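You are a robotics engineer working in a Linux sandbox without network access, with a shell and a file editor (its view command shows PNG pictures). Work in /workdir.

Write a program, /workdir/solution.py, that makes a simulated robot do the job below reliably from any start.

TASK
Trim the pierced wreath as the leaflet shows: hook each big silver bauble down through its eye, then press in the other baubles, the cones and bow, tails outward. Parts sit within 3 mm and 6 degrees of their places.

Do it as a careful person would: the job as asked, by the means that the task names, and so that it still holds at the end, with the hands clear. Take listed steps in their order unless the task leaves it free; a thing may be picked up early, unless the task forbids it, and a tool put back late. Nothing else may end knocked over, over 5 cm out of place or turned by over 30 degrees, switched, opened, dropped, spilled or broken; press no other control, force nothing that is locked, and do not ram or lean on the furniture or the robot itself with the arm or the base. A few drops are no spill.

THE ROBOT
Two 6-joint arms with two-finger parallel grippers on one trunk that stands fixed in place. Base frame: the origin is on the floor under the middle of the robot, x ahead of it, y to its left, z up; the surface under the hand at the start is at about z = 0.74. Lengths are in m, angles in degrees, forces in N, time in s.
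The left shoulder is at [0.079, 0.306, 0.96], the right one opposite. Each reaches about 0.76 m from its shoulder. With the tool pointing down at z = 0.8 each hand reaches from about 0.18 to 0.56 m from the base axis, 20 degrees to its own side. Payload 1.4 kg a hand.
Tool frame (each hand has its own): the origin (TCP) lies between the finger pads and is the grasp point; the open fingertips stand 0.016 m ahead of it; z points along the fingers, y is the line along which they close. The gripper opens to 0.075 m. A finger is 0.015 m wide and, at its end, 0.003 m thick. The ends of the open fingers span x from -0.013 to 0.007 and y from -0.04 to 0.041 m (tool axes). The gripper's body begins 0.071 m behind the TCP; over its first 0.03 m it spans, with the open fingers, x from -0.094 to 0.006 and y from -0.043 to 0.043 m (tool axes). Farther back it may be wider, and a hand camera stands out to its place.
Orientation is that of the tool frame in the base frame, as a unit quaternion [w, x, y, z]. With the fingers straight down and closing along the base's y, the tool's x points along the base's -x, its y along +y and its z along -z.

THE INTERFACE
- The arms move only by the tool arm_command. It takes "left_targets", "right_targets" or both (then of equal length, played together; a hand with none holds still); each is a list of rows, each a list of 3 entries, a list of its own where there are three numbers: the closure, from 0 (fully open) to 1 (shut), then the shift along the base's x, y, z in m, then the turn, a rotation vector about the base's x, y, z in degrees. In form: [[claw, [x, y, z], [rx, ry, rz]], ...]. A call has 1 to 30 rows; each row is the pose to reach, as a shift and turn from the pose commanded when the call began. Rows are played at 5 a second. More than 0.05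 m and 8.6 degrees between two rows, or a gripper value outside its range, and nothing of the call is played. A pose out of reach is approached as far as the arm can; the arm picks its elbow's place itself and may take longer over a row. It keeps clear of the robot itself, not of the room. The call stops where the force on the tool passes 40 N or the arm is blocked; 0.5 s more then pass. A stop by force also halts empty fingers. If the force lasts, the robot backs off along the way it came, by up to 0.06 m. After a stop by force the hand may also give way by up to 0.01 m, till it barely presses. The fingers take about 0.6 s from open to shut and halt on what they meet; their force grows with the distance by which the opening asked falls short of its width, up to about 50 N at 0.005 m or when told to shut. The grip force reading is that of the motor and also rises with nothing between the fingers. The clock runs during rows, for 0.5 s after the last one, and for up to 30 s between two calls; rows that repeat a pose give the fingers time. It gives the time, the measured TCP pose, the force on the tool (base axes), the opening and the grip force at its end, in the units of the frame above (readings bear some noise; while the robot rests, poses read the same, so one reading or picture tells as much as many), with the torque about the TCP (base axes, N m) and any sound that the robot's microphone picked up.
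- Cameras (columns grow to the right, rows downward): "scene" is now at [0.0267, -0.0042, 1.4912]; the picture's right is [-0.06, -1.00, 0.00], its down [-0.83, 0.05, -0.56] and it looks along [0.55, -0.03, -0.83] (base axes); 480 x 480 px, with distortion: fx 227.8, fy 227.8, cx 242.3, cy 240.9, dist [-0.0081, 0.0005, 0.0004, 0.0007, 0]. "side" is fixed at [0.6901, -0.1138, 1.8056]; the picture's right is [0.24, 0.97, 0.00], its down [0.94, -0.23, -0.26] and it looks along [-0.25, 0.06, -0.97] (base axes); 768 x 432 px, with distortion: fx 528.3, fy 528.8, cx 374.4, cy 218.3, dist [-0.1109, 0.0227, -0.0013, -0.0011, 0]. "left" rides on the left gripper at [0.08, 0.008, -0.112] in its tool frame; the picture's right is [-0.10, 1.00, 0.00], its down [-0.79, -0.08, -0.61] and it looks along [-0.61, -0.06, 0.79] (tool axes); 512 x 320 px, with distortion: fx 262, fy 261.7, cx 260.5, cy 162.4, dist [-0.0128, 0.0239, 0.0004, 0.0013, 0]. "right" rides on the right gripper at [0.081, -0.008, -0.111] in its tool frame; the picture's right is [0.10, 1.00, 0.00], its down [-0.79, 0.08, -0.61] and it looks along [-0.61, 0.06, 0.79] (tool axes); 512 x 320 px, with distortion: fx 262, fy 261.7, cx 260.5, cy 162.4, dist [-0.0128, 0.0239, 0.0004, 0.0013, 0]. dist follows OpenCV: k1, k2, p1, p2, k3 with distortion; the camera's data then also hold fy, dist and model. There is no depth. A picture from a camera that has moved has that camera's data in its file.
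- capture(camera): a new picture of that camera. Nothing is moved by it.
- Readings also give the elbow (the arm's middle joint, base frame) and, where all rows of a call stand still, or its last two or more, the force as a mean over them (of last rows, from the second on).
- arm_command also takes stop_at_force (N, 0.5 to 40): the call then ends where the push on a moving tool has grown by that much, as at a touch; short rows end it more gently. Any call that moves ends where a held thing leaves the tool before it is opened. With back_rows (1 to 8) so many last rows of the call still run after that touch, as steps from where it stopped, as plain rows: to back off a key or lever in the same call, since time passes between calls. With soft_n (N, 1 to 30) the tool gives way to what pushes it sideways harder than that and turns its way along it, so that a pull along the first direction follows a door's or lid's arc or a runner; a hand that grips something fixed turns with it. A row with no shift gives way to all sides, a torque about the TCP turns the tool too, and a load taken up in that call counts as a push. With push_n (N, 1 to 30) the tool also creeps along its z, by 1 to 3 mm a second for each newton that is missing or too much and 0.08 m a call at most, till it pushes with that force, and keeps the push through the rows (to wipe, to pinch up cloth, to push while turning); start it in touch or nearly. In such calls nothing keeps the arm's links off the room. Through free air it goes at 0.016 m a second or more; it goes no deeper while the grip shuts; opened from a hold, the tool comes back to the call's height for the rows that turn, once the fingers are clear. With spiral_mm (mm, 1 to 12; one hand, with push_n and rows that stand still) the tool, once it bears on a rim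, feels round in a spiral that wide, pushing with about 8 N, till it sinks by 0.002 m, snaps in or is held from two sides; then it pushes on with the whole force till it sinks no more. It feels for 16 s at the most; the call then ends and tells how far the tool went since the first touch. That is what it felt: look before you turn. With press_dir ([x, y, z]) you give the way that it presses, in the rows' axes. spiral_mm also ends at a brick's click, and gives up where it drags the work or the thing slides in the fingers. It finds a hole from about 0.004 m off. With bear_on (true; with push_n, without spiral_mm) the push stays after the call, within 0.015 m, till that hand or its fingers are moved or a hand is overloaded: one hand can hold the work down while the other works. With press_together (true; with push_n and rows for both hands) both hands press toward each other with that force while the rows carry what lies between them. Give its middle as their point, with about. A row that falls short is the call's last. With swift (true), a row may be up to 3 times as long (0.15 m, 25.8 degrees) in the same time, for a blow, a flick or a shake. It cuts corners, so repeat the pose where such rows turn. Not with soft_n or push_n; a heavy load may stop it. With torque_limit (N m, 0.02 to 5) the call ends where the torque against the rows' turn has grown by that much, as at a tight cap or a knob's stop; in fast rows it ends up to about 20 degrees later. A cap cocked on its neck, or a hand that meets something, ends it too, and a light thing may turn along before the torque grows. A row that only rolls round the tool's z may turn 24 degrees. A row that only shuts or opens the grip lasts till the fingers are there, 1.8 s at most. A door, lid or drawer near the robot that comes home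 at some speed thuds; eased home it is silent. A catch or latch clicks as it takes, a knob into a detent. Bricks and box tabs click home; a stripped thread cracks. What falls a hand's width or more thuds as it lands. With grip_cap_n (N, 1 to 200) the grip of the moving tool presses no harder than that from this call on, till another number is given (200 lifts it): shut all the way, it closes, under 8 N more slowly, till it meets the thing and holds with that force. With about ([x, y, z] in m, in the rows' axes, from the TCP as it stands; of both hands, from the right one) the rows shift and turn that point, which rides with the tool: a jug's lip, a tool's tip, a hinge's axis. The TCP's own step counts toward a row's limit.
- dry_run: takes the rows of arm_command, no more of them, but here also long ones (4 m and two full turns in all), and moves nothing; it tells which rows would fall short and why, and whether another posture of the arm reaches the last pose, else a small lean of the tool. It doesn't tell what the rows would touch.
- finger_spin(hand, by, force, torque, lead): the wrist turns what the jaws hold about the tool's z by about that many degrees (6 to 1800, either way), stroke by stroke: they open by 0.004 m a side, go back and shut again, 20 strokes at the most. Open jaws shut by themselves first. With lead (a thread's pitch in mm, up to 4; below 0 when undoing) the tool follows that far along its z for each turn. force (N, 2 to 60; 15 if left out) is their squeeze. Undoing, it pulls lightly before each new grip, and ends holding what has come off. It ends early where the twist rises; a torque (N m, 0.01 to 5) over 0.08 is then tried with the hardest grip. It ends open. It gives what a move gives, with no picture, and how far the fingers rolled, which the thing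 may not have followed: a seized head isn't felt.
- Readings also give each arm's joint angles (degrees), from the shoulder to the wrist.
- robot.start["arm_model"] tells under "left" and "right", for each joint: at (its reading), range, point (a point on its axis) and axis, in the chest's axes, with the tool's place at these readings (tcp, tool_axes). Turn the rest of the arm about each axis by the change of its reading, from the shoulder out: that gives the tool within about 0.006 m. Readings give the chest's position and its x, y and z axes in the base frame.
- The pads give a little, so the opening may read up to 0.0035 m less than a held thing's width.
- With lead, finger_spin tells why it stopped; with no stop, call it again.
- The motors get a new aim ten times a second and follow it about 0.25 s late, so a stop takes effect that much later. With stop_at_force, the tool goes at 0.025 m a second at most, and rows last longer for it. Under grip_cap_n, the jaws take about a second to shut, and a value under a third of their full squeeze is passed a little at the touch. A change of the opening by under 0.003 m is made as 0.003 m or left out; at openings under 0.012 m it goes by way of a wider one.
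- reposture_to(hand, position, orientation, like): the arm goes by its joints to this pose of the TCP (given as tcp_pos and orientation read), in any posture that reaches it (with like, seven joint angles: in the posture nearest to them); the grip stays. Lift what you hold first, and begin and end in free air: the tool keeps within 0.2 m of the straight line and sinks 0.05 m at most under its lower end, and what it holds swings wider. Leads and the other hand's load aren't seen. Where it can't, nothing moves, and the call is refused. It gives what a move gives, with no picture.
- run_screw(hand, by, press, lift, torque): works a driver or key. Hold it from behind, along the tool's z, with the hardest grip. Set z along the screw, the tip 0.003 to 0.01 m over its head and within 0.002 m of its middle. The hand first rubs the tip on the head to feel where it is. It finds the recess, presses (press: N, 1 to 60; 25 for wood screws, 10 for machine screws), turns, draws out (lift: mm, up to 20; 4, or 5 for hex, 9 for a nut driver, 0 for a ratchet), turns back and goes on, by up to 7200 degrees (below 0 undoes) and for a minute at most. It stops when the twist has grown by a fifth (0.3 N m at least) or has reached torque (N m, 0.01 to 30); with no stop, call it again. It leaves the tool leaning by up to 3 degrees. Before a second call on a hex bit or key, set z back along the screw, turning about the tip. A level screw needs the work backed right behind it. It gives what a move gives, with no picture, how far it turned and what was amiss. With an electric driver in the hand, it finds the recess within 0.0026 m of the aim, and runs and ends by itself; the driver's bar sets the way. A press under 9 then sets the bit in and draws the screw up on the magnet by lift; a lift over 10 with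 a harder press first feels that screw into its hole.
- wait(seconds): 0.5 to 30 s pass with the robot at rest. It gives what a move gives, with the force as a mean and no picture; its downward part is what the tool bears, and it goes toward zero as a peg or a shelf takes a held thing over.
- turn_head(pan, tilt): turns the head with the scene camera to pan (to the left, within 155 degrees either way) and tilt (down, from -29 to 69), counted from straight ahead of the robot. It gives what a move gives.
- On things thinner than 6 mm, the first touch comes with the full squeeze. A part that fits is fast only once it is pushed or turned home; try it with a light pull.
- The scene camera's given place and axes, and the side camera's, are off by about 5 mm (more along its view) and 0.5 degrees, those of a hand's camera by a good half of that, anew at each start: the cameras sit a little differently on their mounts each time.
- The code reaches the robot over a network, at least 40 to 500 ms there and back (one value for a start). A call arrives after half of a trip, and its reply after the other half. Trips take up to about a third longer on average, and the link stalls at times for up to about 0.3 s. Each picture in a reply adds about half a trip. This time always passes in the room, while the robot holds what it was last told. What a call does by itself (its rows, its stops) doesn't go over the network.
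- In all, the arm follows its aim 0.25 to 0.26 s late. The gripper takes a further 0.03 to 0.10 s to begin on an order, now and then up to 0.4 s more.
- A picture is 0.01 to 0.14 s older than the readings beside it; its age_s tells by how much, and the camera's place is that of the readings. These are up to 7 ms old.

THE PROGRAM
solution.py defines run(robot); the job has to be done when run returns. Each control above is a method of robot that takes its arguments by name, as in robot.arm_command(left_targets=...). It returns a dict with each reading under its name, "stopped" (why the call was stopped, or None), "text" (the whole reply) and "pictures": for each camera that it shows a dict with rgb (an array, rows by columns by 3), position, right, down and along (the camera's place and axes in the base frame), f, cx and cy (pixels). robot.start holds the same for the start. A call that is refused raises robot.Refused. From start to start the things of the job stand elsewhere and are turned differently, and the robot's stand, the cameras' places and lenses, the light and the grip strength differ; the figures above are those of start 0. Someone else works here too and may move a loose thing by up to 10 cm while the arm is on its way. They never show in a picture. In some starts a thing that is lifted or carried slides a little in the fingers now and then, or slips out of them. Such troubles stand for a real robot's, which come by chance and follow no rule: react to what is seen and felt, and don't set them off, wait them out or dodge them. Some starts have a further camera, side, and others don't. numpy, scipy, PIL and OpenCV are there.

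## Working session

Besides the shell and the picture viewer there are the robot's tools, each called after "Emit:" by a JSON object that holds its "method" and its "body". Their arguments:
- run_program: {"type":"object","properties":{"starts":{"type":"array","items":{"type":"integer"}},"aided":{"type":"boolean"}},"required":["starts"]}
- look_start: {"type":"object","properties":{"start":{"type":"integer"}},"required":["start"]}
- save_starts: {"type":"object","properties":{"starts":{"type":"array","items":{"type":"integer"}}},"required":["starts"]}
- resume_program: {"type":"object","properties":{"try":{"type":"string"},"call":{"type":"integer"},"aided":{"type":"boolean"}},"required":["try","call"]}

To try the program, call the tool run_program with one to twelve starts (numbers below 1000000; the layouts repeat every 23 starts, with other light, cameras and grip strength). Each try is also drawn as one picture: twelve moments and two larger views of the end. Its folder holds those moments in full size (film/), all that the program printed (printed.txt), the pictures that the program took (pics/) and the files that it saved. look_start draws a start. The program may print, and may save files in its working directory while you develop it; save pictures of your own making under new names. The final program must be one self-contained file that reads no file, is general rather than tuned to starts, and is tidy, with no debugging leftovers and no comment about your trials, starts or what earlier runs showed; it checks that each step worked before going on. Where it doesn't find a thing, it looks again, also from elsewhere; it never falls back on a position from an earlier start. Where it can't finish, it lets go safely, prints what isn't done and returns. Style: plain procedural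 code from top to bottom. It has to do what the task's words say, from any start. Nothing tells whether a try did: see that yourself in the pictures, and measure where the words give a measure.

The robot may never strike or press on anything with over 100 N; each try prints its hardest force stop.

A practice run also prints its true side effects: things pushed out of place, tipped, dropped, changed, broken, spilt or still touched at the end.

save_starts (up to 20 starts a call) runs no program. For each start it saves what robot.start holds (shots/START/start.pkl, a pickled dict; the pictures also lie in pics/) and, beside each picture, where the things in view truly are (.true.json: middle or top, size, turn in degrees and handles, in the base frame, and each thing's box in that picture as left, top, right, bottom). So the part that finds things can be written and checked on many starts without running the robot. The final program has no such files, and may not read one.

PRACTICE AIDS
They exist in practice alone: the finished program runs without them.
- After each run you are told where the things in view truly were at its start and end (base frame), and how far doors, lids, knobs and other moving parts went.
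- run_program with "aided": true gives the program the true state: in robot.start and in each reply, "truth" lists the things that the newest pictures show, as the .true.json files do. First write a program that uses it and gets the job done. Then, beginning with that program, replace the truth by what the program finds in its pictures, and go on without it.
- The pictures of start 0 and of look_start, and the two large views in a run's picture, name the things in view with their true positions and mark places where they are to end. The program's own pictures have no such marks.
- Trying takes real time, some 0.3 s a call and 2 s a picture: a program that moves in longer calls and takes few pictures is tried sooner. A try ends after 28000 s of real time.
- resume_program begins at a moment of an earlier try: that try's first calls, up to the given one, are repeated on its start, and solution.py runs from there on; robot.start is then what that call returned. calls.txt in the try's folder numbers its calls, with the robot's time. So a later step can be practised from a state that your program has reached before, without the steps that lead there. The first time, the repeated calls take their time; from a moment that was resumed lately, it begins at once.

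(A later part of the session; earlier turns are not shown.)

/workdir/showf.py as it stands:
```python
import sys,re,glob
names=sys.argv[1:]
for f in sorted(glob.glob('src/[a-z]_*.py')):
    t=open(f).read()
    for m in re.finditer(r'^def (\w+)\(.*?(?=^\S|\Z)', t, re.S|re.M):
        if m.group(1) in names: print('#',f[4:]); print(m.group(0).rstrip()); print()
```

```bash
cd /workdir && python3 lg.py 056_start81 795 852 m | cut -c1-170 | head -90
```

```text
S 5 n 808 t 1990
 examine hook [531.9 70.9 797.8] z [-0.09 -0.99 0.07] [56 8 8] [80 21 13] proof -0 T534,68,781/-42/5
 examine hook [532.2 71.3 799.9] z [-0 -0.02 1] [76 23 25] [120 24 26] proof 16 T534,68,781/-42/5
 examine hook [532.3 71.5 796.5] z [0.06 -0.03 1] [117 21 32] [169 27 35] proof 21 T534,68,781/-42/5
 off [6.1 -2.2 12 2 3.6 -0] False False
 plan cost 3.8 edges 30826 legs [(L,8,22,1.1),(put,0,24,2.7)]
 before the grip [-0.1 -0.8 0 -0.4 -0.5 0.5] [24 13 5] [27 13 5]
 at grip [-0.4 -0.6 -0.1 0.1 0.1 -0.1] n=830 gap 16.9
 closed on 7.9 n=831 gap 6.8
   ~wreath 419,38,756/-90/0>417,39,756/-90/0 n832
   ~eyed 374,139,789/109/117>370,140,788/110/118 n832
   ~eyed 374,-63,788/72/114>372,-62,788/72/114 n832
   ~eyed 530,31,788/175/117>528,34,788/176/117 n832
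   ~hook 534,68,781/-42/5>530,71,781/-41/2 n832
   ~hook 409,154,769/-90/0>405,155,769/-90/0 n832
   ~wreath 417,39,756/-90/0>419,39,757/-90/0 n834
   ~eyed 370,140,788/110/118>373,140,788/109/117 n834
   ~eyed 528,34,788/176/117>529,32,788/175/117 n834
   ~hook 530,71,781/-41/2>532,69,781/-41/1 n834
   ~hook 405,155,769/-90/0>408,154,769/-90/0 n834
   ~wreath 419,39,757/-90/0>421,39,767/-90/4 n839
   ~eyed 373,140,788/109/117>374,140,794/109/113 n839
   ~eyed 372,-62,788/72/114>373,-62,795/72/110 n839
   ~eyed 529,32,788/175/117>529,33,806/175/117 n839
   ~hook 408,-67,769/-90/0>409,-66,779/-90/4 n839
   ~hook 532,69,781/-41/1>533,69,799/-40/1 n839
   ~hook 408,154,769/-90/0>410,155,779/-90/4 n839
 lies flat [0.8 0.7] [2.9 0.4 9.9 -0 -2.5 0.3]
   ~eyed 374,140,794/109/113>373,141,795/109/113 n841
 lies flat [0.5 0.3] [6.1 1.2 1.6 -3.8 -1.4 -1.5]
the wreath is not where it was
   ~wreath 421,39,767/-90/4>285,456,919/5/64 n845
   ~eyed 373,141,795/109/113>199,390,835/120/48 n845
   ~eyed 529,33,806/175/117>387,408,951/170/46 n845
   ~eyed 373,-62,795/72/110>202,465,983/170/53 n845
   ~hook 410,155,779/-90/4>377,447,972/5/64 n845
   ~hook 533,69,799/-40/1>206,497,1014/-61/39 n845
   ~hook 409,-66,779/-90/4>190,432,855/5/64 n845
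   ~eyed 387,408,951/170/46>386,409,952/170/47 n848
   ~eyed 202,465,983/170/53>200,465,982/168/52 n848
   ~hook 377,447,972/5/64>376,448,973/5/64 n848
   ~wreath 285,456,919/5/64>284,457,918/5/64 n850
 wreath again [0 0] [284.2 168.3] [415.9 41.4]
   ~hook 206,497,1014/-61/39>204,497,1013/-61/39 n851
   ~wreath 284,457,918/5/64>323,202,776/-30/8 n852
   ~eyed 199,390,835/120/48>249,219,813/-133/100 n852
   ~eyed 386,409,952/170/47>387,108,795/138/110 n852
   ~eyed 200,465,982/168/52>359,215,763/134/124 n852
   ~hook 376,448,973/5/64>409,138,780/-30/9 n852
   ~hook 190,432,855/5/64>320,203,953/-42/27 n852
   ~hook 204,497,1013/-61/39>218,248,796/-30/9 n852
 wreath again [0.5 0.2] [330.3 179.8] [415.9 41.4]
   ~hook 320,203,953/-42/27>204,498,1011/-61/40 n854
 wreath again [0.2 0.3] [320.8 170.2] [415.9 41.4]
   ~hook 204,498,1011/-61/40>204,500,1013/-61/40 n861
   ~hook 204,500,1013/-61/40>426,154,888/-19/35 n862
 wreath again [0.2 0.2] [344.6 178.3] [415.9 41.4]
```

```bash
cd /workdir && python3 lg.py 056_start77 385 420 m | cut -c1-170 | grep -v "^ in hand" | head -50; echo ......; python3 lg.py 056_start77 598 630 m | cut -c1-170 | head -50
```

```text
S 3 n 418 t 878
 examine hook [508.4 -71 785.3] z [-0.04 0.08 1] [51 12 2] [82 14 2] proof 7 T511,-66,770/-91/0
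the wreath is not where it was
 wreath again [0.8 0.8] [519.1 34.2] [516.4 34.3]
......
S 5 n 627 t 1298
   ~hook 346,148,796/13/92>355,191,774/-60/103 n628
   ~hook 355,191,774/-60/103>307,136,760/52/91 n630
 examine hook [323.6 123.2 765.4] z [0.61 0.79 -0.1] [30 6 5] [102 16 7] proof -1 T307,136,760/52/91
   ~hook 307,136,760/52/91>306,156,760/109/69 n632
 examine hook [321 116.9 766.7] z [0.97 -0.1 0.22] [7 26 6] [140 36 14] proof 11 T306,156,760/109/69
   ~hook 306,156,760/109/69>266,176,763/-30/92 n636
   ~hook 266,176,763/-30/92>347,132,762/-131/84 n638
 examine hook [260.2 159.1 760.7] z [-0.69 0.15 0.71] [11 29 3] [32 34 5] proof 21 T347,132,762/-131/84
   ~hook 347,132,762/-131/84>259,179,795/27/105 n640
 examine hook [258.4 159.4 762.6] z [-0.7 0.15 0.7] [22 32 9] [64 46 11] proof 23 T258,180,795/27/106
   ~hook 259,179,795/27/105>49,186,4/26/90 n643
 examine hook [278.7 110 744] z [1 0 0] [0 17 0] [43 18 0] proof 9 T508,155,769/-90/0
 examine hook [277.4 110.9 744] z [0.01 -1 0] [0 25 5] [81 54 18] proof -6 T508,155,769/-90/0
the hook part is not where it was
```

```bash
cd /workdir && python3 showf.py play set_fingers travel park | head -90; sed -n 620,645p runs/056_start77/calls.txt | cut -c1-150; python3 lg.py 056_start77 592 592 m | cut -c1-170 | tail -22
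```

```text
# a_base.py
def play(arm, aims, **options):
    """Send joint aims as rows."""
    aims = np.clip(aims, np.minimum(LIMITS[0] - 2 * DEG, arm.aim), np.maximum(LIMITS[1] + 2 * DEG, arm.aim))
    for first in range(0, len(aims), 30):
        steps = difference(forward(arm, aims[first:first + 30]), forward(arm, arm.aim))
        rows = [[arm.claw, step[:3].tolist(), (step[3:] / DEG).tolist()] for step in steps]
        try:
            reply = world.robot.arm_command(**{arm.name + "_targets": rows}, **options)
        except world.robot.Refused as refusal:
            raise Trouble(f"the {arm.name} arm refused a move: {refusal}") from refusal
        arm.aim = aims[first:first + 30][-1]
        take_readings(reply)
        short = [key for key in reply if "out of reach" in key]
        if reply["stopped"] or short:
            anchor()
            raise Trouble(f"the {arm.name} arm stopped: {reply['stopped'] or reply[short[0]]}")

# a_base.py
def travel(arm, goal):
    follow(arm, route(arm, goal))
    if arm.adrift:
        anchor()
        follow(arm, [goal])

# a_base.py
def set_fingers(arm, gap, **options):
    arm.claw = float(np.clip(1 - gap / OPENING, 0, 1))
    play(arm, [arm.aim] * 4, **options)

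# a_base.py
def park(arm):
    if not is_parked(arm):
        travel(arm, arm.park)

620 1281.1 s reposture_to
621 1282.0 s reposture_to
622 1285.0 s arm_command
623 1286.5 s arm_command
624 1292.7 s arm_command
625 1295.2 s arm_command
626 1297.0 s arm_command
627 1298.1 s wait
628 1301.6 s arm_command
629 1301.7 s capture
630 1306.4 s arm_command
631 1306.5 s capture
632 1309.9 s arm_command
633 1310.9 s arm_command
634 1311.9 s arm_command
635 1312.1 s capture
636 1322.6 s arm_command
637 1322.7 s capture
638 1327.6 s arm_command
639 1327.7 s capture
640 1335.4 s arm_command
641 1336.2 s arm_command
642 1336.3 s capture
643 1340.0 s arm_command
644 1340.1 s capture
645 1344.1 s arm_command
S 5 n 592 t 1224
 examine hook [349.8 125.8 744.2] z [0.3 -0.95 0.03] [91 32 16] [98 36 18] proof 62 T345,143,744/18/90
 off [-270.2 70.9 -40.5 85.9 27 0] False False
 plan cost 6 edges 85455 legs [(R,19,17,1.3),(L,8,pass,1.6),(put,0,43,3.2)]
 before the grip [1.1 -0.6 -0 -0 0 -0.1] [29 18 7] [41 18 9]
 at grip [1.1 0.5 2 0.4 -0.5 -0.1] n=616 gap 28.4
 closed on 19.4 n=617 gap 18.4
   ~hook 344,143,745/20/89>346,145,746/16/90 n624
   ~hook 346,145,746/16/90>345,144,770/15/90 n625
   ~hook 345,144,770/15/90>346,148,796/13/92 n626
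the right arm stopped: stopped in row 8 (right hand): the held thing left the tool; the commanded pose is now the measured one
```

```bash
cd /workdir && python3 lg.py 056_start77 364 364 m | cut -c1-170 | grep -v "^ in hand" | head -40; echo ....79; python3 lg.py 056_start79 0 99999 s | cut -c1-150 | grep -v "^ examine\|^ before\|register\|^ in hand\|plan cost" | awk '/^S 4 /{p=1} /^S 5 /{p=0} /^S 1 n [0-9][0-9][0-9][0-9]? t [0-9][0-9][0-9][0-9]/{p=1} /^S [2-9]/{if($2!=4)p=0} p' | head -60; echo ....81;  python3 lg.py 056_start81 750 750 m | cut -c1-170 | grep -v "^ in hand" | head -50
```

```text
S 3 n 364 t 763
 plan cost 1.9 edges 33605 legs [(put,0,8,1.9)]
   ~hook 452,329,873/-8/78>506,-63,809/-90/0 n368
 eye [-1 -2.3 -0] [98 14 28] [117 16 34] proof 10 lead 3 T471,-64,788/70/114
 eye [-1 -2.3 -0] [159 20 42] [190 24 52] proof 15 lead 10 T471,-64,788/70/114
 eye [-1 -2.4 -0] [216 28 57] [265 32 70] proof 21 lead 18 T471,-64,788/70/114
   ~eyed 472,-63,788/70/114>471,-65,788/66/118 n378
   ~hook 506,-63,809/-90/0>502,-68,798/-89/2 n378
   ~hook 502,-68,798/-89/2>506,-69,800/-90/2 n379
   ~hook 506,-69,800/-90/2>508,-68,808/-90/1 n380
   ~hook 508,-68,808/-90/1>506,-69,804/-90/1 n381
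   ~hook 506,-69,804/-90/1>507,-69,806/-90/1 n383
 ready [0.3 0.3 -0.5 0.3 -0.4 0.2] n=383 gap 7
   ~hook 507,-69,806/-90/1>504,-70,797/-90/2 n384
 through [2.1 2.5 -1.1 0.5 -0.8 0.2] n=386 gap 7
   ~hook 504,-70,797/-90/2>509,-67,796/-90/1 n387
   ~hook 509,-67,796/-90/1>506,-67,796/-89/2 n389
   ~hook 506,-67,796/-89/2>510,-65,796/-89/1 n391
   ~hook 510,-65,796/-89/1>509,-66,797/-89/1 n393
   ~hook 509,-66,797/-89/1>505,-68,797/-89/2 n394
   ~hook 505,-68,797/-89/2>509,-66,801/-89/1 n395
   ~hook 509,-66,801/-89/1>506,-67,791/-89/2 n396
 above [1.3 0.3 4.6 0.6 -1 -0.2] n=396 gap 7
   ~hook 506,-67,791/-89/2>507,-67,788/-89/2 n399
 sunk [-0.3 -0.7 3.8 0.4 -0.6 -0.2] stays -0.8 n=399 gap 7
 eye [-3.5 -5.5 -0] [61 8 13] [76 12 18] proof 2 lead 1 T471,-65,788/65/118
   ~hook 507,-67,788/-89/2>507,-67,786/-89/2 n401
 eye [-3.3 -5.4 -0] [114 14 22] [131 19 33] proof 8 lead 3 T471,-65,788/65/118
 eye [-3.8 -5.7 -0] [176 12 28] [196 17 42] proof 8 lead 4 T471,-65,788/65/118
   ~hook 507,-67,786/-89/2>507,-67,784/-89/2 n407
 eye [-1.7 -2.1 -0] [228 20 37] [262 26 59] proof 10 lead 4 T471,-65,788/65/118
   ~hook 507,-67,784/-89/2>507,-67,778/-89/2 n409
 bears 2 [-0.3 -0.6 -7.3 0.6 -1 -0.2] n=410 gap 7
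   ~hook 507,-67,778/-89/2>507,-67,776/-89/3 n411
 press 8 n=411 gap 7
   ~hook 507,-67,776/-89/3>507,-67,769/-89/3 n412
 press 14 n=412 gap 7 [snap]
   ~wreath 517,37,756/-90/0>519,39,757/-90/0 n413
   ~eyed 471,139,788/109/115>473,140,789/109/116 n413
   ~eyed 471,-65,788/66/118>473,-64,790/65/118 n413
....79
S 4 n 576 t 1256
S 4 n 611 t 1341
 eye [1.9 -7 0] [101 0 11] [125 0 14] proof 2 lead 1 T372,39,789/98/112
 eye [-0.2 -1.5 -0] [130 13 25] [157 15 36] proof 8 lead 7 T372,39,789/98/112
 eye [-0.3 -1.8 -0] [189 19 37] [225 28 57] proof 20 lead 20 T372,39,789/98/112
 eye [1.6 -8.3 0] [49 0 0] [59 0 0] proof 0 lead 0 T372,39,789/98/112*
 eye [-0.2 -0.3 0] [88 5 13] [96 13 20] proof 4 lead 1 T372,39,789/98/112
 eye [-0.3 -0.1 0] [136 9 31] [148 25 42] proof 5 lead 7 T372,39,789/98/112
S 4 n 662 t 1442
S 1 n 899 t 1974
S 1 n 1489 t 3223
S 4 n 1515 t 3276
....81
S 5 n 750 t 1852
 plan cost 2.7 edges 25500 legs [(put,0,31,2.7)]
   ~hook 436,20,848/66/34>526,70,810/-45/2 n754
   ~hook 526,70,810/-45/2>528,70,811/-45/2 n757
 eye [0.1 -0.4 -0] [96 18 33] [113 24 40] proof 22 lead 23 T528,31,788/-174/115
   ~hook 528,70,811/-45/2>528,71,803/-43/2 n762
   ~hook 528,71,803/-43/2>534,69,807/-43/1 n763
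   ~hook 534,69,807/-43/1>530,67,807/-44/1 n764
   ~hook 530,67,807/-44/1>528,67,805/-44/1 n765
   ~hook 528,67,805/-44/1>533,66,809/-44/1 n766
   ~hook 533,66,809/-44/1>529,69,804/-43/2 n767
   ~hook 529,69,804/-43/2>532,68,807/-43/1 n768
   ~hook 532,68,807/-43/1>529,68,809/-43/2 n772
 ready [1.4 -0.7 -4.2 -1.2 -2.4 0.6] n=772 gap 6.8
   ~hook 529,68,809/-43/2>526,69,796/-43/3 n773
 through [3.3 -0.6 -2.9 -1.5 -3.3 0.6] n=775 gap 6.8
   ~hook 526,69,796/-43/3>538,65,805/-44/1 n776
   ~hook 538,65,805/-44/1>535,66,805/-43/2 n777
   ~hook 535,66,805/-43/2>530,68,799/-43/3 n778
   ~hook 530,68,799/-43/3>535,66,800/-44/2 n779
   ~hook 535,66,800/-44/2>535,66,811/-44/2 n781
   ~hook 535,66,811/-44/2>534,67,807/-44/2 n782
   ~eyed 527,31,788/-174/113>528,31,788/-174/116 n783
   ~hook 534,67,807/-44/2>534,67,798/-44/3 n783
   ~hook 534,67,798/-44/3>536,66,806/-44/2 n784
   ~hook 536,66,806/-44/2>535,67,804/-44/3 n785
 above [-5 1.4 -9.3 -1.4 -2.8 1.2] n=785 gap 6.8
   ~hook 535,67,804/-44/3>532,68,792/-44/4 n786
 sunk [-3.8 1 -1.4 -1.7 -3.8 1.2] stays 4.4 n=788 gap 6.8
 eye [0.7 -0.7 -0] [37 9 17] [40 12 20] proof 9 lead 3 T528,31,788/176/117
 eye [0.9 -0.8 -0] [93 13 33] [100 22 38] proof 16 lead 4 T528,31,788/176/117
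 eye [0.9 -0.8 -0] [139 28 51] [154 36 57] proof 30 lead 24 T528,31,788/176/117
 bears 2 [-4.4 1 -22.6 -1.8 -3.8 1.2] n=795 gap 6.8
 bears 4 [-4.7 0.6 -21.6 -1.9 -3.9 1.1] n=796 gap 6.8
   ~hook 532,68,792/-44/4>532,68,783/-44/5 n797
 bears 7 [-3.1 -0.4 -13 -2.2 -4.5 1.1] n=797 gap 6.8
   ~hook 532,68,783/-44/5>532,68,780/-44/5 n798
   ~wreath 417,37,756/-90/0>415,38,763/-90/3 n799
   ~eyed 372,139,787/109/117>367,139,792/110/115 n799
   ~eyed 373,-63,788/72/113>369,-63,793/72/111 n799
   ~eyed 528,31,788/-174/116>524,33,799/176/117 n799
   ~hook 406,-68,769/-90/0>404,-67,775/-90/3 n799
   ~hook 532,68,780/-44/5>528,69,792/-44/5 n799
   ~hook 407,153,769/-89/2>402,154,775/-90/3 n799
 lies flat [0.3 0.3] [-3.6 -8.4 -2.4 -1.5 1.1 -2]
   ~wreath 415,38,763/-90/3>414,38,765/-89/4 n801
   ~eyed 524,33,799/176/117>523,33,803/176/117 n801
   ~hook 404,-67,775/-90/3>403,-67,777/-89/4 n801
   ~hook 528,69,792/-44/5>528,70,796/-44/5 n801
   ~hook 402,154,775/-90/3>401,154,777/-90/4 n801
```

```bash
cd /workdir && python3 lg.py 056_start79 0 99999 m | cut -c1-170 | awk '/^S /{p=($2==1)} p' | grep "^S \|examine\| off \|eyed 37[0-9],[34]\|eyed 37[0-9],[0-9][0-9],\|left at\|in hand\|the " | head -70; echo; python3 lg.py 056_start79 0 700 m | grep "~eyed 3[67][0-9],[34][0-9],78" | cut -c1-100 | tail -8;  echo ....72; python3 lg.py 056_start72 0 99999 m | cut -c1-170 | awk '/^S /{p=($2==1)} p' | grep "^S \|examine\| off \|left at\|the " | tail -32
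```

```text
S 1 n 195 t 438
 examine silver [300.9 250.6 789.1] z [0.02 0 1] [113 28 40] [147 32 45] proof 69 T296,260,786/-149/114
 off [-63.2 217 -2.4 0.8 0.7 101.7] False False
 before the grip [0.2 -0.3 0 -0 -0.1 -0.1] [56 14 19] [76 14 21]
 in hand [-0 -0.1 -0.9 -0.3 0.2 -0.8] [57 13 31] [68 18 40] proof 22 doubt [0.3 0.5] T446,260,786/-149/114
   ~eyed 372,39,814/110/114>374,36,802/109/115 n214
   ~eyed 374,36,802/109/115>372,37,792/109/115 n216
   ~eyed 372,37,792/109/115>371,38,789/110/115 n218
 left at [0.1 -0.6 0.4 0.5 0.6 0.7]
S 1 n 226 t 498
 examine silver [364.4 33.5 792.3] z [-0.22 -0.96 -0.18] [109 20 32] [123 25 41] proof 22 T371,39,788/110/117
 off [0.4 -0 0.9 -55.1 -17.5 28.8] True False
 before the grip [0.4 -0.4 -0 -0.3 0.3 -0.3] [62 6 13] [76 9 17]
   ~eyed 371,38,789/110/115>371,38,828/110/116 n244
   ~eyed 371,38,828/110/116>368,38,808/69/115 n245
 in hand [-0.5 0.3 -0.8 -1.2 9 2.2] [38 18 26] [63 20 40] proof 6 doubt [0.3 0.6] T368,38,808/69/115
 in hand [-2 -0 -1.4 -0.4 14.6 3.9] [79 24 29] [88 31 61] proof 2 doubt [0.3 0.5] T368,38,809/69/115
 in hand [-0.8 0.1 -1.2 -0.3 7.1 4.3] [72 22 48] [106 40 83] proof 11 doubt [0.2 0.4] T368,38,809/69/115
 in hand [-1.2 0.1 0.4 0.3 -8.6 1.3] [65 9 23] [75 12 32] proof 6 doubt [0.3 0.8] T368,39,803/82/111
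 in hand [-1.4 0.2 0.2 0.2 -8.9 -0.2] [91 16 35] [99 21 53] proof 20 doubt [0.3 0.5] T368,39,803/82/111
 in hand [0 -0.1 -0.2 -1.7 10.7 1.8] [62 10 25] [73 15 40] proof 0 doubt [0.3 0.6] T374,36,809/77/113
 in hand [-0.2 -0.2 0.2 -1.6 9.3 2.7] [81 14 35] [95 22 54] proof 2 doubt [0.2 0.5] T374,36,810/77/113
   ~eyed 373,36,809/77/113>374,37,810/77/113 n269
 in hand [-0.2 -0.3 0.1 0.7 -5.6 3.5] [112 14 42] [128 27 73] proof 2 doubt [0.2 0.5] T374,37,810/77/113
   ~eyed 374,37,810/77/113>375,35,814/83/113 n271
 in hand [0.2 0.1 -0.2 3.1 4.8 -0.4] [60 4 22] [71 6 33] proof 1 doubt [0.3 0.6] T375,36,814/83/113
 in hand [-0 0.2 -0 4 -9.7 2.1] [97 10 30] [106 17 48] proof 7 doubt [0.3 0.6] T376,36,814/83/113
   ~eyed 375,35,814/83/113>376,37,814/83/112 n281
 in hand [0 0.2 0.1 3.2 -10.9 2.7] [142 13 36] [157 25 69] proof 7 doubt [0.2 0.5] T376,37,814/83/112
the silver part keeps turning in the fingers
S 1 n 283 t 604
   ~eyed 376,37,814/83/112>375,40,813/87/116 n284
 in hand [0 -0 0.1 0.4 6 1.4] [69 4 22] [74 4 35] proof 3 doubt [0.3 0.6] T375,40,813/87/116
 in hand [-0.2 0.1 0.2 -1 5.8 1.7] [88 14 25] [96 14 56] proof 3 doubt [0.3 0.5] T375,40,813/87/116
 in hand [-0.5 0.2 0.3 -1.9 -0 3] [95 21 49] [107 29 78] proof 17 doubt [0.3 0.3] T375,40,813/87/116
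   ~eyed 375,40,813/87/116>372,40,800/91/113 n298
   ~eyed 372,40,800/91/113>372,41,793/92/113 n299
   ~eyed 372,41,793/92/113>373,40,794/90/114 n303
   ~eyed 373,40,794/90/114>372,39,792/90/114 n304
   ~eyed 372,39,792/90/114>372,39,788/90/114 n305
 left at [0.2 -0.9 -1.1 0.1 0.4 -0.7]
S 1 n 311 t 655
 examine silver [363.7 33.5 791.1] z [0.05 -0.24 0.97] [107 17 26] [134 28 42] proof 13 T371,39,788/90/114
 off [-0.3 -0.1 -0.3 13.5 3.5 -5.5] True False
 before the grip [0.2 -0.2 0 0 0 0] [67 0 0] [80 0 0]
   ~eyed 372,39,788/90/114>372,39,790/91/114 n326
   ~eyed 372,39,790/91/114>371,39,830/91/114 n327
   ~eyed 371,39,830/91/114>366,39,807/96/116 n328
 in hand [1.6 -0 0.5 -0.1 2.5 0.4] [83 6 12] [98 11 19] proof 1 doubt [0.5 1.4] T366,40,807/97/116
 in hand [1.5 0.1 0.4 -0.6 2.4 -0.3] [96 12 28] [112 20 40] proof 3 doubt [0.4 0.9] T366,40,807/97/116
 in hand [1.5 0.1 0.3 -0.6 3.2 -0.8] [140 16 34] [162 28 59] proof 4 doubt [0.3 0.8] T366,41,807/97/116
   ~eyed 374,40,801/99/112>374,38,801/99/111 n341
   ~eyed 374,38,801/99/111>375,38,793/98/111 n342
   ~eyed 375,38,793/98/111>374,39,790/98/112 n343
   ~eyed 374,39,790/98/112>373,39,788/98/112 n345
 left at [1.3 0.3 -0.1 0.3 -0.1 -0.4]
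S 1 n 351 t 744
 examine silver [363.9 33.4 791.7] z [-0.01 -0.03 1] [139 15 35] [150 29 41] proof 17 T372,39,789/98/111
 off [-0.1 -0.1 0.2 1.8 -0.3 -1.4] True False
S 1 n 899 t 1974
 examine silver [364.4 33.3 791.9] z [-0.01 0.02 1] [128 25 23] [149 29 42] proof 11 T372,39,788/97/114
 off [0.4 -0.2 0.4 -0.9 -0.3 0.6] True True
S 1 n 1489 t 3223
 examine silver [367.1 31.9 793.1] z [-0.01 0.15 0.99] [108 20 26] [140 27 38] proof 15 T373,38,788/97/114
 examine silver [365.6 33.6 791.7] z [-0 -0.02 1] [245 51 52] [301 61 74] proof 38 T373,38,788/97/114
 off [-0.5 -0.6 0.3 0.9 -0.2 -1.1] True True

   ~eyed 371,38,789/110/115>371,38,828/110/116 n244
   ~eyed 372,39,788/90/114>372,39,790/91/114 n326
   ~eyed 373,39,788/98/112>371,39,788/98/114 n656
....72
 off [-30.7 350 -1 1.3 0.6 13.6] False False
 before the grip [0.6 -0.1 -0.2 -0.7 -0.3 0.1] [59 6 16] [75 6 18]
no free way for the right arm
 left at [1 -0.5 0.3 0.3 0.2 -0.1]
S 1 n 331 t 796
 examine silver [431.2 -47.6 791.3] z [-0.02 0.04 1] [93 24 25] [138 34 45] proof 8 T428,-38,789/-162/112
 examine silver [431.2 -47.7 791.3] z [0.01 -0.03 1] [138 33 42] [191 48 66] proof 33 T428,-38,789/-162/112
 off [-0.1 -0 -0.1 1.6 0.7 -0.1] True False
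S 1 n 1324 t 3049
 examine silver [434.9 -47.2 791.1] z [0.01 0.07 1] [72 22 17] [120 31 44] proof 0 T429,-37,788/-174/116
 examine silver [433.9 -46 792.6] z [0.05 0.08 1] [105 31 33] [166 45 53] proof 27 T429,-37,788/-174/116
 examine silver [433.8 -46 791.4] z [0.04 0.08 1] [180 32 43] [242 60 71] proof 28 T429,-37,788/-174/116
 examine silver [433.9 -46.3 791.2] z [-0.01 0.02 1] [220 41 38] [290 56 62] proof 30 T429,-37,788/-174/116
 off [-0.1 -0.5 -0.2 -1.3 -0.6 8.6] True True
 before the grip [0.2 0.3 -0 0.5 -0.6 -1.6] [65 6 9] [75 17 16]
S 1 n 1366 t 3145
the wreath is not where it was
S 1 n 1374 t 3161
 examine silver [433.9 -47.1 791.3] z [0 -0.02 1] [116 18 12] [126 31 24] proof -3 T429,-36,788/-178/113
 examine silver [433.6 -46.1 791.8] z [0.92 0.08 0.39] [170 28 25] [204 44 36] proof 14 T429,-36,788/-178/113
 examine silver [433.9 -46.1 791.2] z [-0.64 -0.72 0.26] [207 34 41] [239 65 62] proof 18 T429,-36,788/-178/113
 examine silver [433.8 -46.2 791.1] z [-0.65 -0.7 0.29] [232 35 29] [273 62 63] proof 6 T429,-36,788/-178/113
 examine silver [433.9 -46.2 791] z [-0.67 -0.7 0.26] [237 44 42] [273 61 82] proof 7 T429,-36,788/-178/113
 off [-0 -0.6 -0.4 30.3 -70.4 39.3] True True
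the hook stands beside the eye
S 1 n 1400 t 3237
 examine silver [433.9 -46 790.9] z [0.78 0.16 0.6] [87 22 23] [123 29 40] proof 10 T429,-36,788/-178/113
 examine silver [433.8 -46.1 791.2] z [0.63 0.17 0.76] [154 26 30] [199 38 47] proof 21 T429,-36,788/-178/113
 examine silver [433.9 -46.7 791.1] z [0.02 -0.05 1] [263 35 26] [291 61 64] proof 3 T429,-36,788/-178/113
 examine silver [433.8 -46.4 791.4] z [0.03 -0.05 1] [252 26 22] [290 57 64] proof -1 T429,-36,788/-178/113
 examine silver [433.7 -46.2 791.5] z [0.01 0.01 1] [251 21 40] [291 60 76] proof 7 T429,-36,788/-178/113
 off [-0.2 -0.6 0.1 -0.4 0.6 3.7] True True
```

```bash
cd /workdir && python3 showf.py search_part fit_part proof_of merit_of settled | head -150; grep -n "def dev_truth" -A12 src/*.py core.py | head -20; ls runs/056_start79 | grep "m_.*seen" | head -40 | tr '\n' ' '
```

```text
# e_fit.py
def merit_of(shape, fit, first_piece=0):
    """The evidence for a fit. Its best view counts half, since any one picture can be matched by chance."""
    odds = [evidence(shape, edges)[edges.pieces >= first_piece].sum() for edges in fit.matches]
    return sum(odds) - 0.5 * max([0, *odds])

# e_fit.py
def proof_of(shape, fit):
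    """The evidence for the stem, legs or eye alone, which tell how the part is turned."""
    return merit_of(shape, fit, 1)

# e_fit.py
def fit_part(part, views, T, stiffness, reaches=(8, 5, 3, 2, 2), prior=None):
    """Refine a part's pose on its outline in the views, in each of which it may be shifted or swollen a little."""
    prior, count = T if prior is None else prior, len(part.shape.materials)
    for reach in reaches:
        matches = [edges for view in views if (edges := find_edges(part, view, T, reach))]
        slips = np.zeros((len(matches), 3))
        for _ in range(3):
            normal, gradient, couplings = stiffness.copy(), stiffness @ difference(T, prior), []
            for edges, slip in zip(matches, slips):
                misses = edge_misses(edges, nudged(T, SMALL_STEPS))
                J = np.c_[(misses[1:] - misses[0]).T / 1e-5, edges.normals, edges.pieces < len(part.shape.solids)]
                edges.miss = misses[0] + J[:, 6:] @ slip
                weighted = J.T * edges.trust / (1 + (2.5 * edges.miss / reach) ** 2)
                H, g = weighted @ J, weighted @ misses[0]
                own = np.linalg.inv(H[6:, 6:] + np.diag((VIEW_NOISE * [edges.view.slack, edges.view.slack, 1]) ** -2))
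                normal += H[:6, :6] - H[:6, 6:] @ own @ H[6:, :6]
                gradient += g[:6] - H[:6, 6:] @ own @ g[6:]
                couplings.append((own, H[6:, :6], g[6:]))
            step = -np.linalg.solve(normal, gradient)
            T, slips = nudged(T, step), [-own @ (g + H @ step) for own, H, g in couplings]
    met, expected = np.zeros((2, count))
    for edges in matches:
        edges.met = (edges.trust > 0.2) & (np.abs(edges.miss) < 1.2)
        met += np.bincount(edges.pieces, edges.met, count)
        expected += np.bincount(edges.pieces, minlength=count)
    return Record(pose=T, covariance=np.linalg.inv(normal), met=met, expected=expected, matches=matches, slips=slips)

# e_fit.py
def search_part(part, views, centre, hints=()):
    """The best fit of a part that lies near a centre, turned any way; the poses hints are given some credit."""
    shape = part.shape
    if shape.kind == "silver":
        centres = np.vstack([grid(np.r_[centre[:2] - 0.034, z], np.r_[centre[:2] + 0.034, z + MM], 1.5 * MM)
                             for z in (TABLE + shape.radius, DIMPLE_HEIGHT)])
        centre = centres[(rim_votes(shape, views, centres) + 0.3 * votes(shape, views, centres)).argmax()]
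    else:
        centres = grid(centre - 0.024, centre + 0.024, 0.004)
        centre = centres[votes(shape, views, centres).argmax()]
        if shape.radius:
            centres = grid(centre - 0.012, centre + 0.012, 1.5 * MM)
            centre = centres[rim_votes(shape, views, centres).argmax()]
    return fit_any_way(part, views, centre, hints)

# f_find.py
def settled(shape, T):
    """A fitted pose laid exactly on the table or a board, where it nearly is so, and the right way up."""
    if shape.kind == "hook" and abs(T[2, 1]) > np.cos(12 * DEG):
        T = nudged(T, np.r_[0, 0, 0, np.cross(T[:3, 1] * np.sign(T[2, 1]), UP)])
    if shape.kind == "silver":
        T = max(T, T @ EYE @ turn(2, np.pi) @ inverse(EYE), key=lambda alike: alike[2, 2])
    spheres = placed(T, shape.spheres)
    gap = (spheres[:, 2] - spheres[:, 3]).min() - support(T[None, :3, 3])[0][0]
    return shifted(T, -gap * UP) if abs(gap) < 2.5 * MM else T

core.py:3346:def dev_truth(part):
core.py-3347-    T=[t for t in getattr(world.robot,'truth',None) or [] if KIND.get(t['name'])==part.kind]
core.py-3348-    if not T: return ''
core.py-3349-    t=min(T,key=lambda t:norm(np.array(t['centre'])-part.pose[:3,3])); return 'TRUE',t['centre'],round(t['yaw'],1),t['tilt']
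core.py-3350-def dev_checkpoint():
core.py-3351-    import rec,sys
core.py-3352-    take_readings(world.robot.wait(seconds=.5)); rec.checkpoint(sys.modules[__name__],'ck_%d.pkl'%world.robot.n,None,0)
core.py-3353-def dev_show(arm,t=''):
core.py-3354-    print('  ',t,'t=%.0f n=%d'%(world.robot.clock,world.robot.n),'tool',tool_of(arm)[:3,3]*1e3,'F',arm.force,'gap %.1f'%(arm.gap*1e3),world.heard.replace('None','').split())
core.py-3355-def dev_mark(name,part,T,extra=None):
core.py-3356-    import rec,sys
core.py-3357-    if world.robot is None: return
core.py-3358-    rec.checkpoint(sys.modules[__name__],'d_%04d_%s_%s.pkl'%(world.robot.n,name,part.kind),(part,T,extra,getattr(world.robot,'truth',None)),part)
m_0154_seen_silver.png m_0194_seen_silver.png m_0199_seen_silver.png m_0230_seen_silver.png m_0315_seen_silver.png m_0357_seen_silver.png m_0362_seen_silver.png m_0394_seen_silver.png m_0403_seen_hook.png m_0413_seen_hook.png m_0421_seen_hook.png m_0443_seen_hook.png m_0452_seen_hook.png m_0480_seen_hook.png m_0575_seen_hook.png m_0580_seen_hook.png m_0668_seen_hook.png m_0674_seen_hook.png m_0756_seen_hook.png m_0808_seen_hook.png m_0836_seen_hook.png m_0874_seen_hook.png m_0893_seen_hook.png m_0898_seen_silver.png m_0904_seen_silver.png m_0919_seen_silver.png m_0942_seen_silver.png m_0949_seen_red.png m_1007_seen_red.png m_1054_seen_red.png m_1102_seen_gold.png m_1141_seen_gold.png m_1199_seen_gold.png m_1247_seen_cone.png m_1280_seen_cone.png m_1323_seen_cone.png m_1344_seen_cone.png m_1418_seen_bow.png m_1462_seen_bow.png m_1488_seen_silver.png 
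```

```bash
cd /workdir && python3 lg.py 056_start72 0 99999 m | cut -c1-150 | awk '/^S /{p=($2==4)} p' | grep -v "^ in hand\|examine\|plan" | tail -62 | head -52; echo ....76; python3 lg.py 056_start76 0 99999 m | cut -c1-150 | awk '/^S /{p=($2==3)} p' | grep -v "^ in hand\|plan\|~eyed" | awk '/^ eye/{q=1} q' | head -130
```

```text
 at grip [0.9 0.2 0.1 0.3 -0.3 0.4] n=830 gap 21.1 [snap]
 closed on 7.9 n=831 gap 7 [snap]
S 4 n 836 t 1909
   ~hook 460,274,895/-150/90>461,273,896/-151/92 n837
   ~hook 461,273,896/-151/92>418,0,806/-1/3 n839
   ~hook 418,0,806/-1/3>420,-1,806/-1/3 n847
 eye [-1.1 -0.7 -0] [105 8 18] [119 13 20] proof 18 lead 15 T429,-39,788/-162/113
   ~hook 420,-1,806/-1/3>418,-4,807/0/2 n851
   ~hook 418,-4,807/0/2>417,-5,806/-1/2 n852
   ~hook 417,-5,806/-1/2>416,-5,803/-1/2 n853
   ~hook 416,-5,803/-1/2>415,-3,804/-1/2 n860
 ready [1.3 -0.7 1.1 -0.6 -0.4 0.2] n=861 gap 7
   ~eyed 429,-39,788/-162/113>425,-37,790/-161/122 n862
   ~hook 415,-3,804/-1/2>412,-1,793/-1/3 n862
 through [3.5 -1.1 0.6 -1 -0.9 0.3] n=862 gap 7
   ~eyed 425,-37,790/-161/122>429,-39,788/-157/117 n863
   ~hook 412,-1,793/-1/3>413,-2,794/-1/3 n863
   ~hook 413,-2,794/-1/3>419,-3,799/-1/2 n864
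   ~hook 419,-3,799/-1/2>418,-3,797/-1/2 n865
 above [-0.8 0.5 -1.2 -0.6 -0.3 0.1] n=866 gap 7
   ~hook 418,-3,797/-1/2>417,-4,793/-1/2 n867
   ~eyed 429,-39,788/-157/117>434,-35,790/-174/124 n868
   ~hook 417,-4,793/-1/2>418,-5,792/-1/2 n868
 sunk [-3 2.3 -2.2 -0.5 -0.3 0.1] stays 5.2 n=869 gap 7
 eye [-1.5 -0.3 -0] [20 6 12] [30 12 20] proof 9 lead 7 T434,-35,791/-175/124
 eye [-1.6 -0.1 0] [63 17 18] [104 24 40] proof 13 lead 12 T434,-35,791/-175/124
 eye [-1.6 0.1 0] [87 25 22] [179 33 59] proof 13 lead 11 T434,-35,791/-175/124
 eye [-1.6 0.2 0] [111 31 29] [255 46 78] proof 14 lead 10 T434,-35,791/-175/124
   ~eyed 630,-45,788/162/115>632,-46,788/162/116 n880
 bears 2 [-3.6 2.7 -24 -0.5 -0.2 0.1] n=880 gap 7
 bears 4 [-3.5 1.7 -23.8 -0.6 -0.2 0] n=881 gap 7
 bears 7 [-3.8 0.9 -23.3 -0.8 -0.2 -0] n=882 gap 7
   ~eyed 434,-35,790/-174/124>429,-40,788/-173/118 n884
   ~hook 418,-5,792/-1/2>418,-3,802/0/3 n884
the hook part does not go in
S 4 n 885 t 2010
   ~hook 418,-3,802/0/3>417,-4,810/-1/2 n886
 eye [-2.7 -2 -0] [90 23 32] [108 29 45] proof 19 lead 21 T429,-40,788/-173/118
   ~hook 417,-4,810/-1/2>418,-7,807/0/2 n895
 ready [-0.3 0.7 -1 -0.4 -0.3 0.4] n=899 gap 7
   ~hook 418,-7,807/0/2>413,-4,792/-1/1 n900
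 through [5 -0 2.9 -1.2 -1.2 0.4] n=900 gap 7
   ~hook 413,-4,792/-1/1>419,-5,802/-1/1 n901
   ~hook 419,-5,802/-1/1>421,-6,801/-1/2 n902
   ~hook 421,-6,801/-1/2>420,-6,797/-1/1 n903
   ~hook 420,-6,797/-1/1>418,-4,796/-1/1 n904
 above [0.6 -0.5 -0.1 -0.8 -0.8 0] n=904 gap 7
   ~hook 418,-4,796/-1/1>416,-3,790/-1/1 n905
   ~hook 416,-3,790/-1/1>415,-3,787/-1/1 n906
 sunk [1.5 -1.1 4 -1.1 -1.2 0] stays -1 n=906 gap 7
 eye [-6 -2.5 -0] [22 10 12] [24 11 20] proof 6 lead 3 T428,-39,788/-173/116*
 eye [-2.7 -1.2 -0] [85 17 26] [97 25 43] proof 8 lead 6 T428,-39,788/-173/116
....76
 eye [-0.4 0.1 -0] [193 11 30] [205 18 49] proof 10 lead 7 T421,-163,788/71/115
 eye [-0.4 -0.2 -0] [236 15 36] [258 24 63] proof 9 lead 7 T421,-163,788/71/115
   ~hook 459,-162,811/-90/2>460,-164,811/-90/2 n312
 eye [-0.5 0.1 -0] [300 15 52] [328 32 84] proof 10 lead 6 T421,-163,788/71/115
 eye [-0.6 -0 -0] [345 25 63] [379 41 100] proof 16 lead 15 T421,-163,788/71/115
   ~hook 460,-164,811/-90/2>455,-169,803/-90/1 n319
   ~hook 455,-169,803/-90/1>458,-167,805/-90/1 n320
 ready [-0.3 -0.2 -0.2 0.7 -1.4 0.4] n=320 gap 7
   ~hook 458,-167,805/-90/1>455,-168,797/-90/1 n321
   ~hook 455,-168,797/-90/1>455,-168,794/-90/1 n323
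 through [2.1 0.5 -0.4 0.9 -2 0.4] n=323 gap 7
   ~hook 455,-168,794/-90/1>459,-167,796/-90/1 n324
 above [-0.8 -0.2 -0.7 0.7 -1.6 0] n=324 gap 7
   ~hook 459,-167,796/-90/1>457,-167,789/-90/1 n325
   ~hook 457,-167,789/-90/1>456,-168,788/-90/1 n326
 sunk [0.6 0.3 2.9 0.9 -2 0] stays 0.1 n=326 gap 7
 eye [2.4 8.5 0] [63 7 9] [76 10 10] proof 7 lead 2 T421,-163,788/71/115
 eye [-0.5 -0.1 -0] [127 15 26] [150 18 36] proof 12 lead 4 T421,-163,788/71/115
 eye [-0.4 0.1 -0] [200 18 34] [225 23 52] proof 13 lead 10 T421,-163,788/71/115
   ~hook 456,-168,788/-90/1>456,-167,786/-90/1 n334
 eye [-0.6 0.2 -0] [247 29 46] [279 32 71] proof 16 lead 11 T421,-163,788/71/115
   ~hook 456,-167,786/-90/1>456,-167,778/-90/2 n337
 bears 2 [-0.3 -0.2 -8.5 1 -2.5 0.1] n=338 gap 7
   ~hook 456,-167,778/-90/2>456,-167,775/-90/2 n339
 press 8 n=339 gap 7
   ~hook 456,-167,775/-90/2>456,-167,769/-90/2 n340
 press 14 n=340 gap 7 [snap]
 left at [0.8 0.3 0.1 -1.1 2.8 -0.1]
S 3 n 346 t 738
 examine hook [455.8 -166.6 784.5] z [0.02 0.01 1] [88 11 8] [103 14 9] proof 14 T456,-168,770/-90/0
 swung [0.3 0.2 0 -0.3 0.5 -0.2] [87 11 8] [103 14 9] sd 1 T456,-168,770/-90/0
 off [0.3 0.3 0 -0.3 0.5 0] True True
S 3 n 1565 t 3276
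 examine hook [455.8 -158.8 785.3] z [0 0.04 1] [53 10 9] [89 12 9] proof 9 T456,-160,771/-89/0
 examine hook [455.1 -159.3 786.2] z [0.01 0.02 1] [78 9 11] [138 13 18] proof 1 T456,-160,771/-89/0
 examine hook [455.8 -159.2 786.8] z [0.78 0.6 0.19] [78 31 7] [171 52 17] proof 25 T456,-160,771/-89/0
the hook part does not show in its place
 wreath again [0.4 0.4] [462.1 -50.5] [464.8 -54.5]
 wreath again [0.7 0.7] [464.7 -54.3] [464.8 -54.5]
S 3 n 1583 t 3321
 examine hook [456 -160.1 785.3] z [0.01 0.01 1] [70 8 5] [96 14 9] proof 5 T456,-160,771/-89/0
 examine hook [455.6 -159.8 785.6] z [0.01 0.03 1] [90 9 8] [135 14 18] proof 8 T456,-160,771/-89/0
 examine hook [455.6 -159.8 785.7] z [0 0.04 1] [117 14 11] [185 21 18] proof 14 T456,-160,771/-89/0
 examine hook [455.2 -159 785.5] z [0.81 0.59 -0.08] [88 26 6] [167 45 17] proof 20 T456,-160,771/-89/0
 examine hook [455.4 -159.1 785.9] z [0.82 0.57 -0.05] [90 26 4] [165 45 25] proof 13 T456,-160,771/-89/0
 swung [-15.6 -8.7 0 -0.1 -0.7 164.9] [0 17 3] [120 21 11] sd 3.4 T456,-160,771/-89/0
 off [-0 0 0 0 -0 -0] True True
there is no room to swing the hook
S 3 n 1598 t 3381
 examine hook [454.8 -159.5 787.2] z [0.82 0.57 0] [60 11 0] [90 20 7] proof 0 T456,-160,771/-89/0
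 examine hook [455.5 -159.1 786.6] z [0.82 0.54 -0.18] [67 19 4] [137 40 12] proof 1 T456,-160,771/-89/0
the hook part does not show in its place
 wreath again [0.4 0.3] [463.1 -49.4] [464.7 -54.3]
 wreath again [0.7 0.7] [464.3 -54.2] [464.7 -54.3]
S 3 n 1616 t 3428
 examine hook [463.9 -154.1 770.2] z [0.54 0.41 -0.73] [11 25 6] [61 33 12] proof 7 T456,-160,771/-89/0
 examine hook [457.6 -161.5 791.3] z [0.72 0.69 -0.12] [44 26 4] [140 50 15] proof -8 T456,-160,771/-89/0
 examine hook [456.6 -160.3 786.6] z [0.76 0.62 0.22] [47 14 10] [86 28 13] proof 11 T456,-160,771/-89/0
 examine hook [456 -160.6 786.8] z [0.75 0.62 0.23] [62 22 11] [129 43 18] proof 11 T456,-160,771/-89/0
 examine hook [456 -160.5 786.7] z [0.75 0.62 0.21] [98 29 12] [164 59 20] proof 8 T456,-160,771/-89/0
 examine hook [456 -160.4 786] z [0.76 0.62 0.21] [98 24 10] [164 61 24] proof -10 T456,-160,771/-89/0
 examine hook [455.4 -160.4 787.2] z [0.79 0.58 0.2] [82 28 13] [159 51 26] proof 20 T456,-160,771/-89/0
the hook part is not where it was
S 3 n 1688 t 3612
 examine hook [456.4 -159.4 786.3] z [0.81 0.57 0.15] [53 12 4] [89 23 9] proof 4 T456,-160,771/-89/0
 examine hook [456.3 -159.8 786.3] z [0.8 0.59 0.13] [72 22 11] [130 44 15] proof 13 T456,-160,771/-89/0
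 examine hook [456.3 -159.7 785.9] z [0.8 0.58 0.16] [90 28 6] [171 56 20] proof 10 T456,-160,771/-89/0
 examine hook [456.5 -159.9 785.8] z [0.79 0.59 0.17] [92 27 12] [172 58 21] proof 12 T456,-160,771/-89/0
 examine hook [456.4 -160.2 785.8] z [0.78 0.6 0.16] [86 21 16] [163 51 22] proof 11 T456,-160,771/-89/0
 off [-0.3 1.4 1.3 -49.1 64.3 0] False False
 strokes left 384 13 5 best 0.085
 strokes right 647 29 20 best 0.090
 stroke right gain 0.088 0.141 tilt 11 [17.2 -24.5 0] to [6.9 -9.8 0 6.9 -9.8 0 6.9 -9.8 0] grip cost 4 [2.6 2.6 2.8]
 before the grip [-0.1 0.4 -0 0 0.1 -0] [23 1 1] [24 2 3]
 at grip [-1 0 -0.4 0.1 -0.9 0.2] n=1711 gap 0 [snap]
   ~hook 456,-160,771/-88/0>458,-166,770/-126/2 n1712
   ~wreath 465,-55,756/-89/0>467,-60,756/-87/0 n1713
   ~red 373,-119,784/170/0>377,-127,784/172/0 n1713
   ~gold 491,-164,784/172/0>496,-168,784/174/0 n1713
   ~hook 458,-166,770/-126/2>463,-174,770/-142/2 n1713
   ~red 558,-118,784/82/0>561,-120,784/83/0 n1713
   ~gold 486,55,784/-67/0>486,50,784/-66/0 n1713
   ~hook 453,60,770/-91/0>451,55,770/-89/0 n1713
   ~red 371,6,784/-160/0>371,-2,784/-158/0 n1713
   ~gold 558,8,784/177/0>557,6,784/179/0 n1713
   ~cone 526,39,780/108/1>526,35,780/110/0 n1713
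   ~cone 529,-148,780/-141/0>533,-150,780/-139/0 n1713
   ~bow 337,-57,772/-89/0>339,-66,772/-87/0 n1713
 raked [5 -7.3 -0.3] n=1713 gap 0 [snap]
S 3 n 1716 t 3679
the wreath is not where it was
 wreath again [0.4 0.4] [464.2 -54.4] [464.3 -54.2]
 wreath again [0.7 0.7] [467 -59.9] [464.3 -54.2]
 wreath again [0.2 0.3] [462.8 -53.6] [467 -59.9]
 wreath again [0.8 0.6] [466.4 -58.1] [467 -59.9]
S 3 n 1741 t 3733
 examine hook [461.6 -174.1 786.1] z [-0.97 0.26 0.01] [69 2 4] [94 16 9] proof -11 T463,-174,770/-146/0
 examine hook [462.4 -172.6 784.8] z [-0.96 0.28 0.01] [77 4 4] [139 20 13] proof -14 T463,-174,770/-146/0
 examine hook [461.1 -173.9 785.5] z [0 -0.07 1] [59 13 11] [87 16 18] proof 6 T463,-174,770/-146/0
 examine hook [461.4 -173.7 785.6] z [-0.05 -0.08 1] [74 15 5] [129 23 18] proof 2 T463,-174,770/-146/0
 examine hook [461.8 -171.3 783.5] z [0.92 -0.38 0.06] [78 10 9] [174 21 16] proof 7 T463,-174,770/-146/0
 examine hook [461.6 -175.2 788.4] z [-0.94 0.34 0.07] [26 0 5] [94 6 18] proof -8 T463,-174,770/-146/0
 examine hook [461.4 -173.3 786.7] z [0.97 -0.18 -0.16] [60 3 5] [133 9 14] proof -9 T463,-174,770/-146/0
the hook part is not where it was
S 3 n 1762 t 3789
 examine hook [461.1 -175.9 792.1] z [-0.76 0.65 0.08] [20 16 5] [86 33 9] proof 16 T463,-174,770/-146/0
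 examine hook [463.1 -172 785.7] z [0.94 -0.33 -0.03] [42 3 10] [132 8 16] proof -2 T463,-174,770/-146/0
 examine hook [463.1 -174.3 788.3] z [-0.8 -0 0.6] [28 30 1] [92 35 3] proof 35 T463,-174,770/-146/0
 examine hook [462.3 -173.4 785.8] z [0.02 -0.02 1] [76 18 15] [144 24 19] proof 13 T463,-174,770/-146/0
 examine hook [462.4 -173.7 785.9] z [0.02 -0.04 1] [120 24 12] [188 29 17] proof 17 T463,-174,770/-146/0
 examine hook [462.2 -173.4 786.1] z [0.02 -0.01 1] [78 12 11] [101 16 11] proof 18 T463,-174,770/-146/0
 off [0.1 -0.8 1.6 0.5 1 -0] True False
 before the grip [-0 0.4 0 -0 0.1 0.1] [16 0 5] [31 0 9]
 poke from [-0.7 -1.4 -3.3 -0.4 0 0.1] n=1838 gap 0
 press 8 n=1841 gap 0
   ~hook 463,-174,770/-142/2>462,-175,769/-146/1 n1842
 press 14 n=1842 gap 0
   ~hook 462,-175,769/-146/1>463,-174,768/-146/1 n1843
 press 20 n=1843 gap 0
   ~hook 463,-174,768/-146/1>463,-174,765/-146/5 n1844
 press 26 n=1844 gap 0
 press 32 n=1845 gap 0
```

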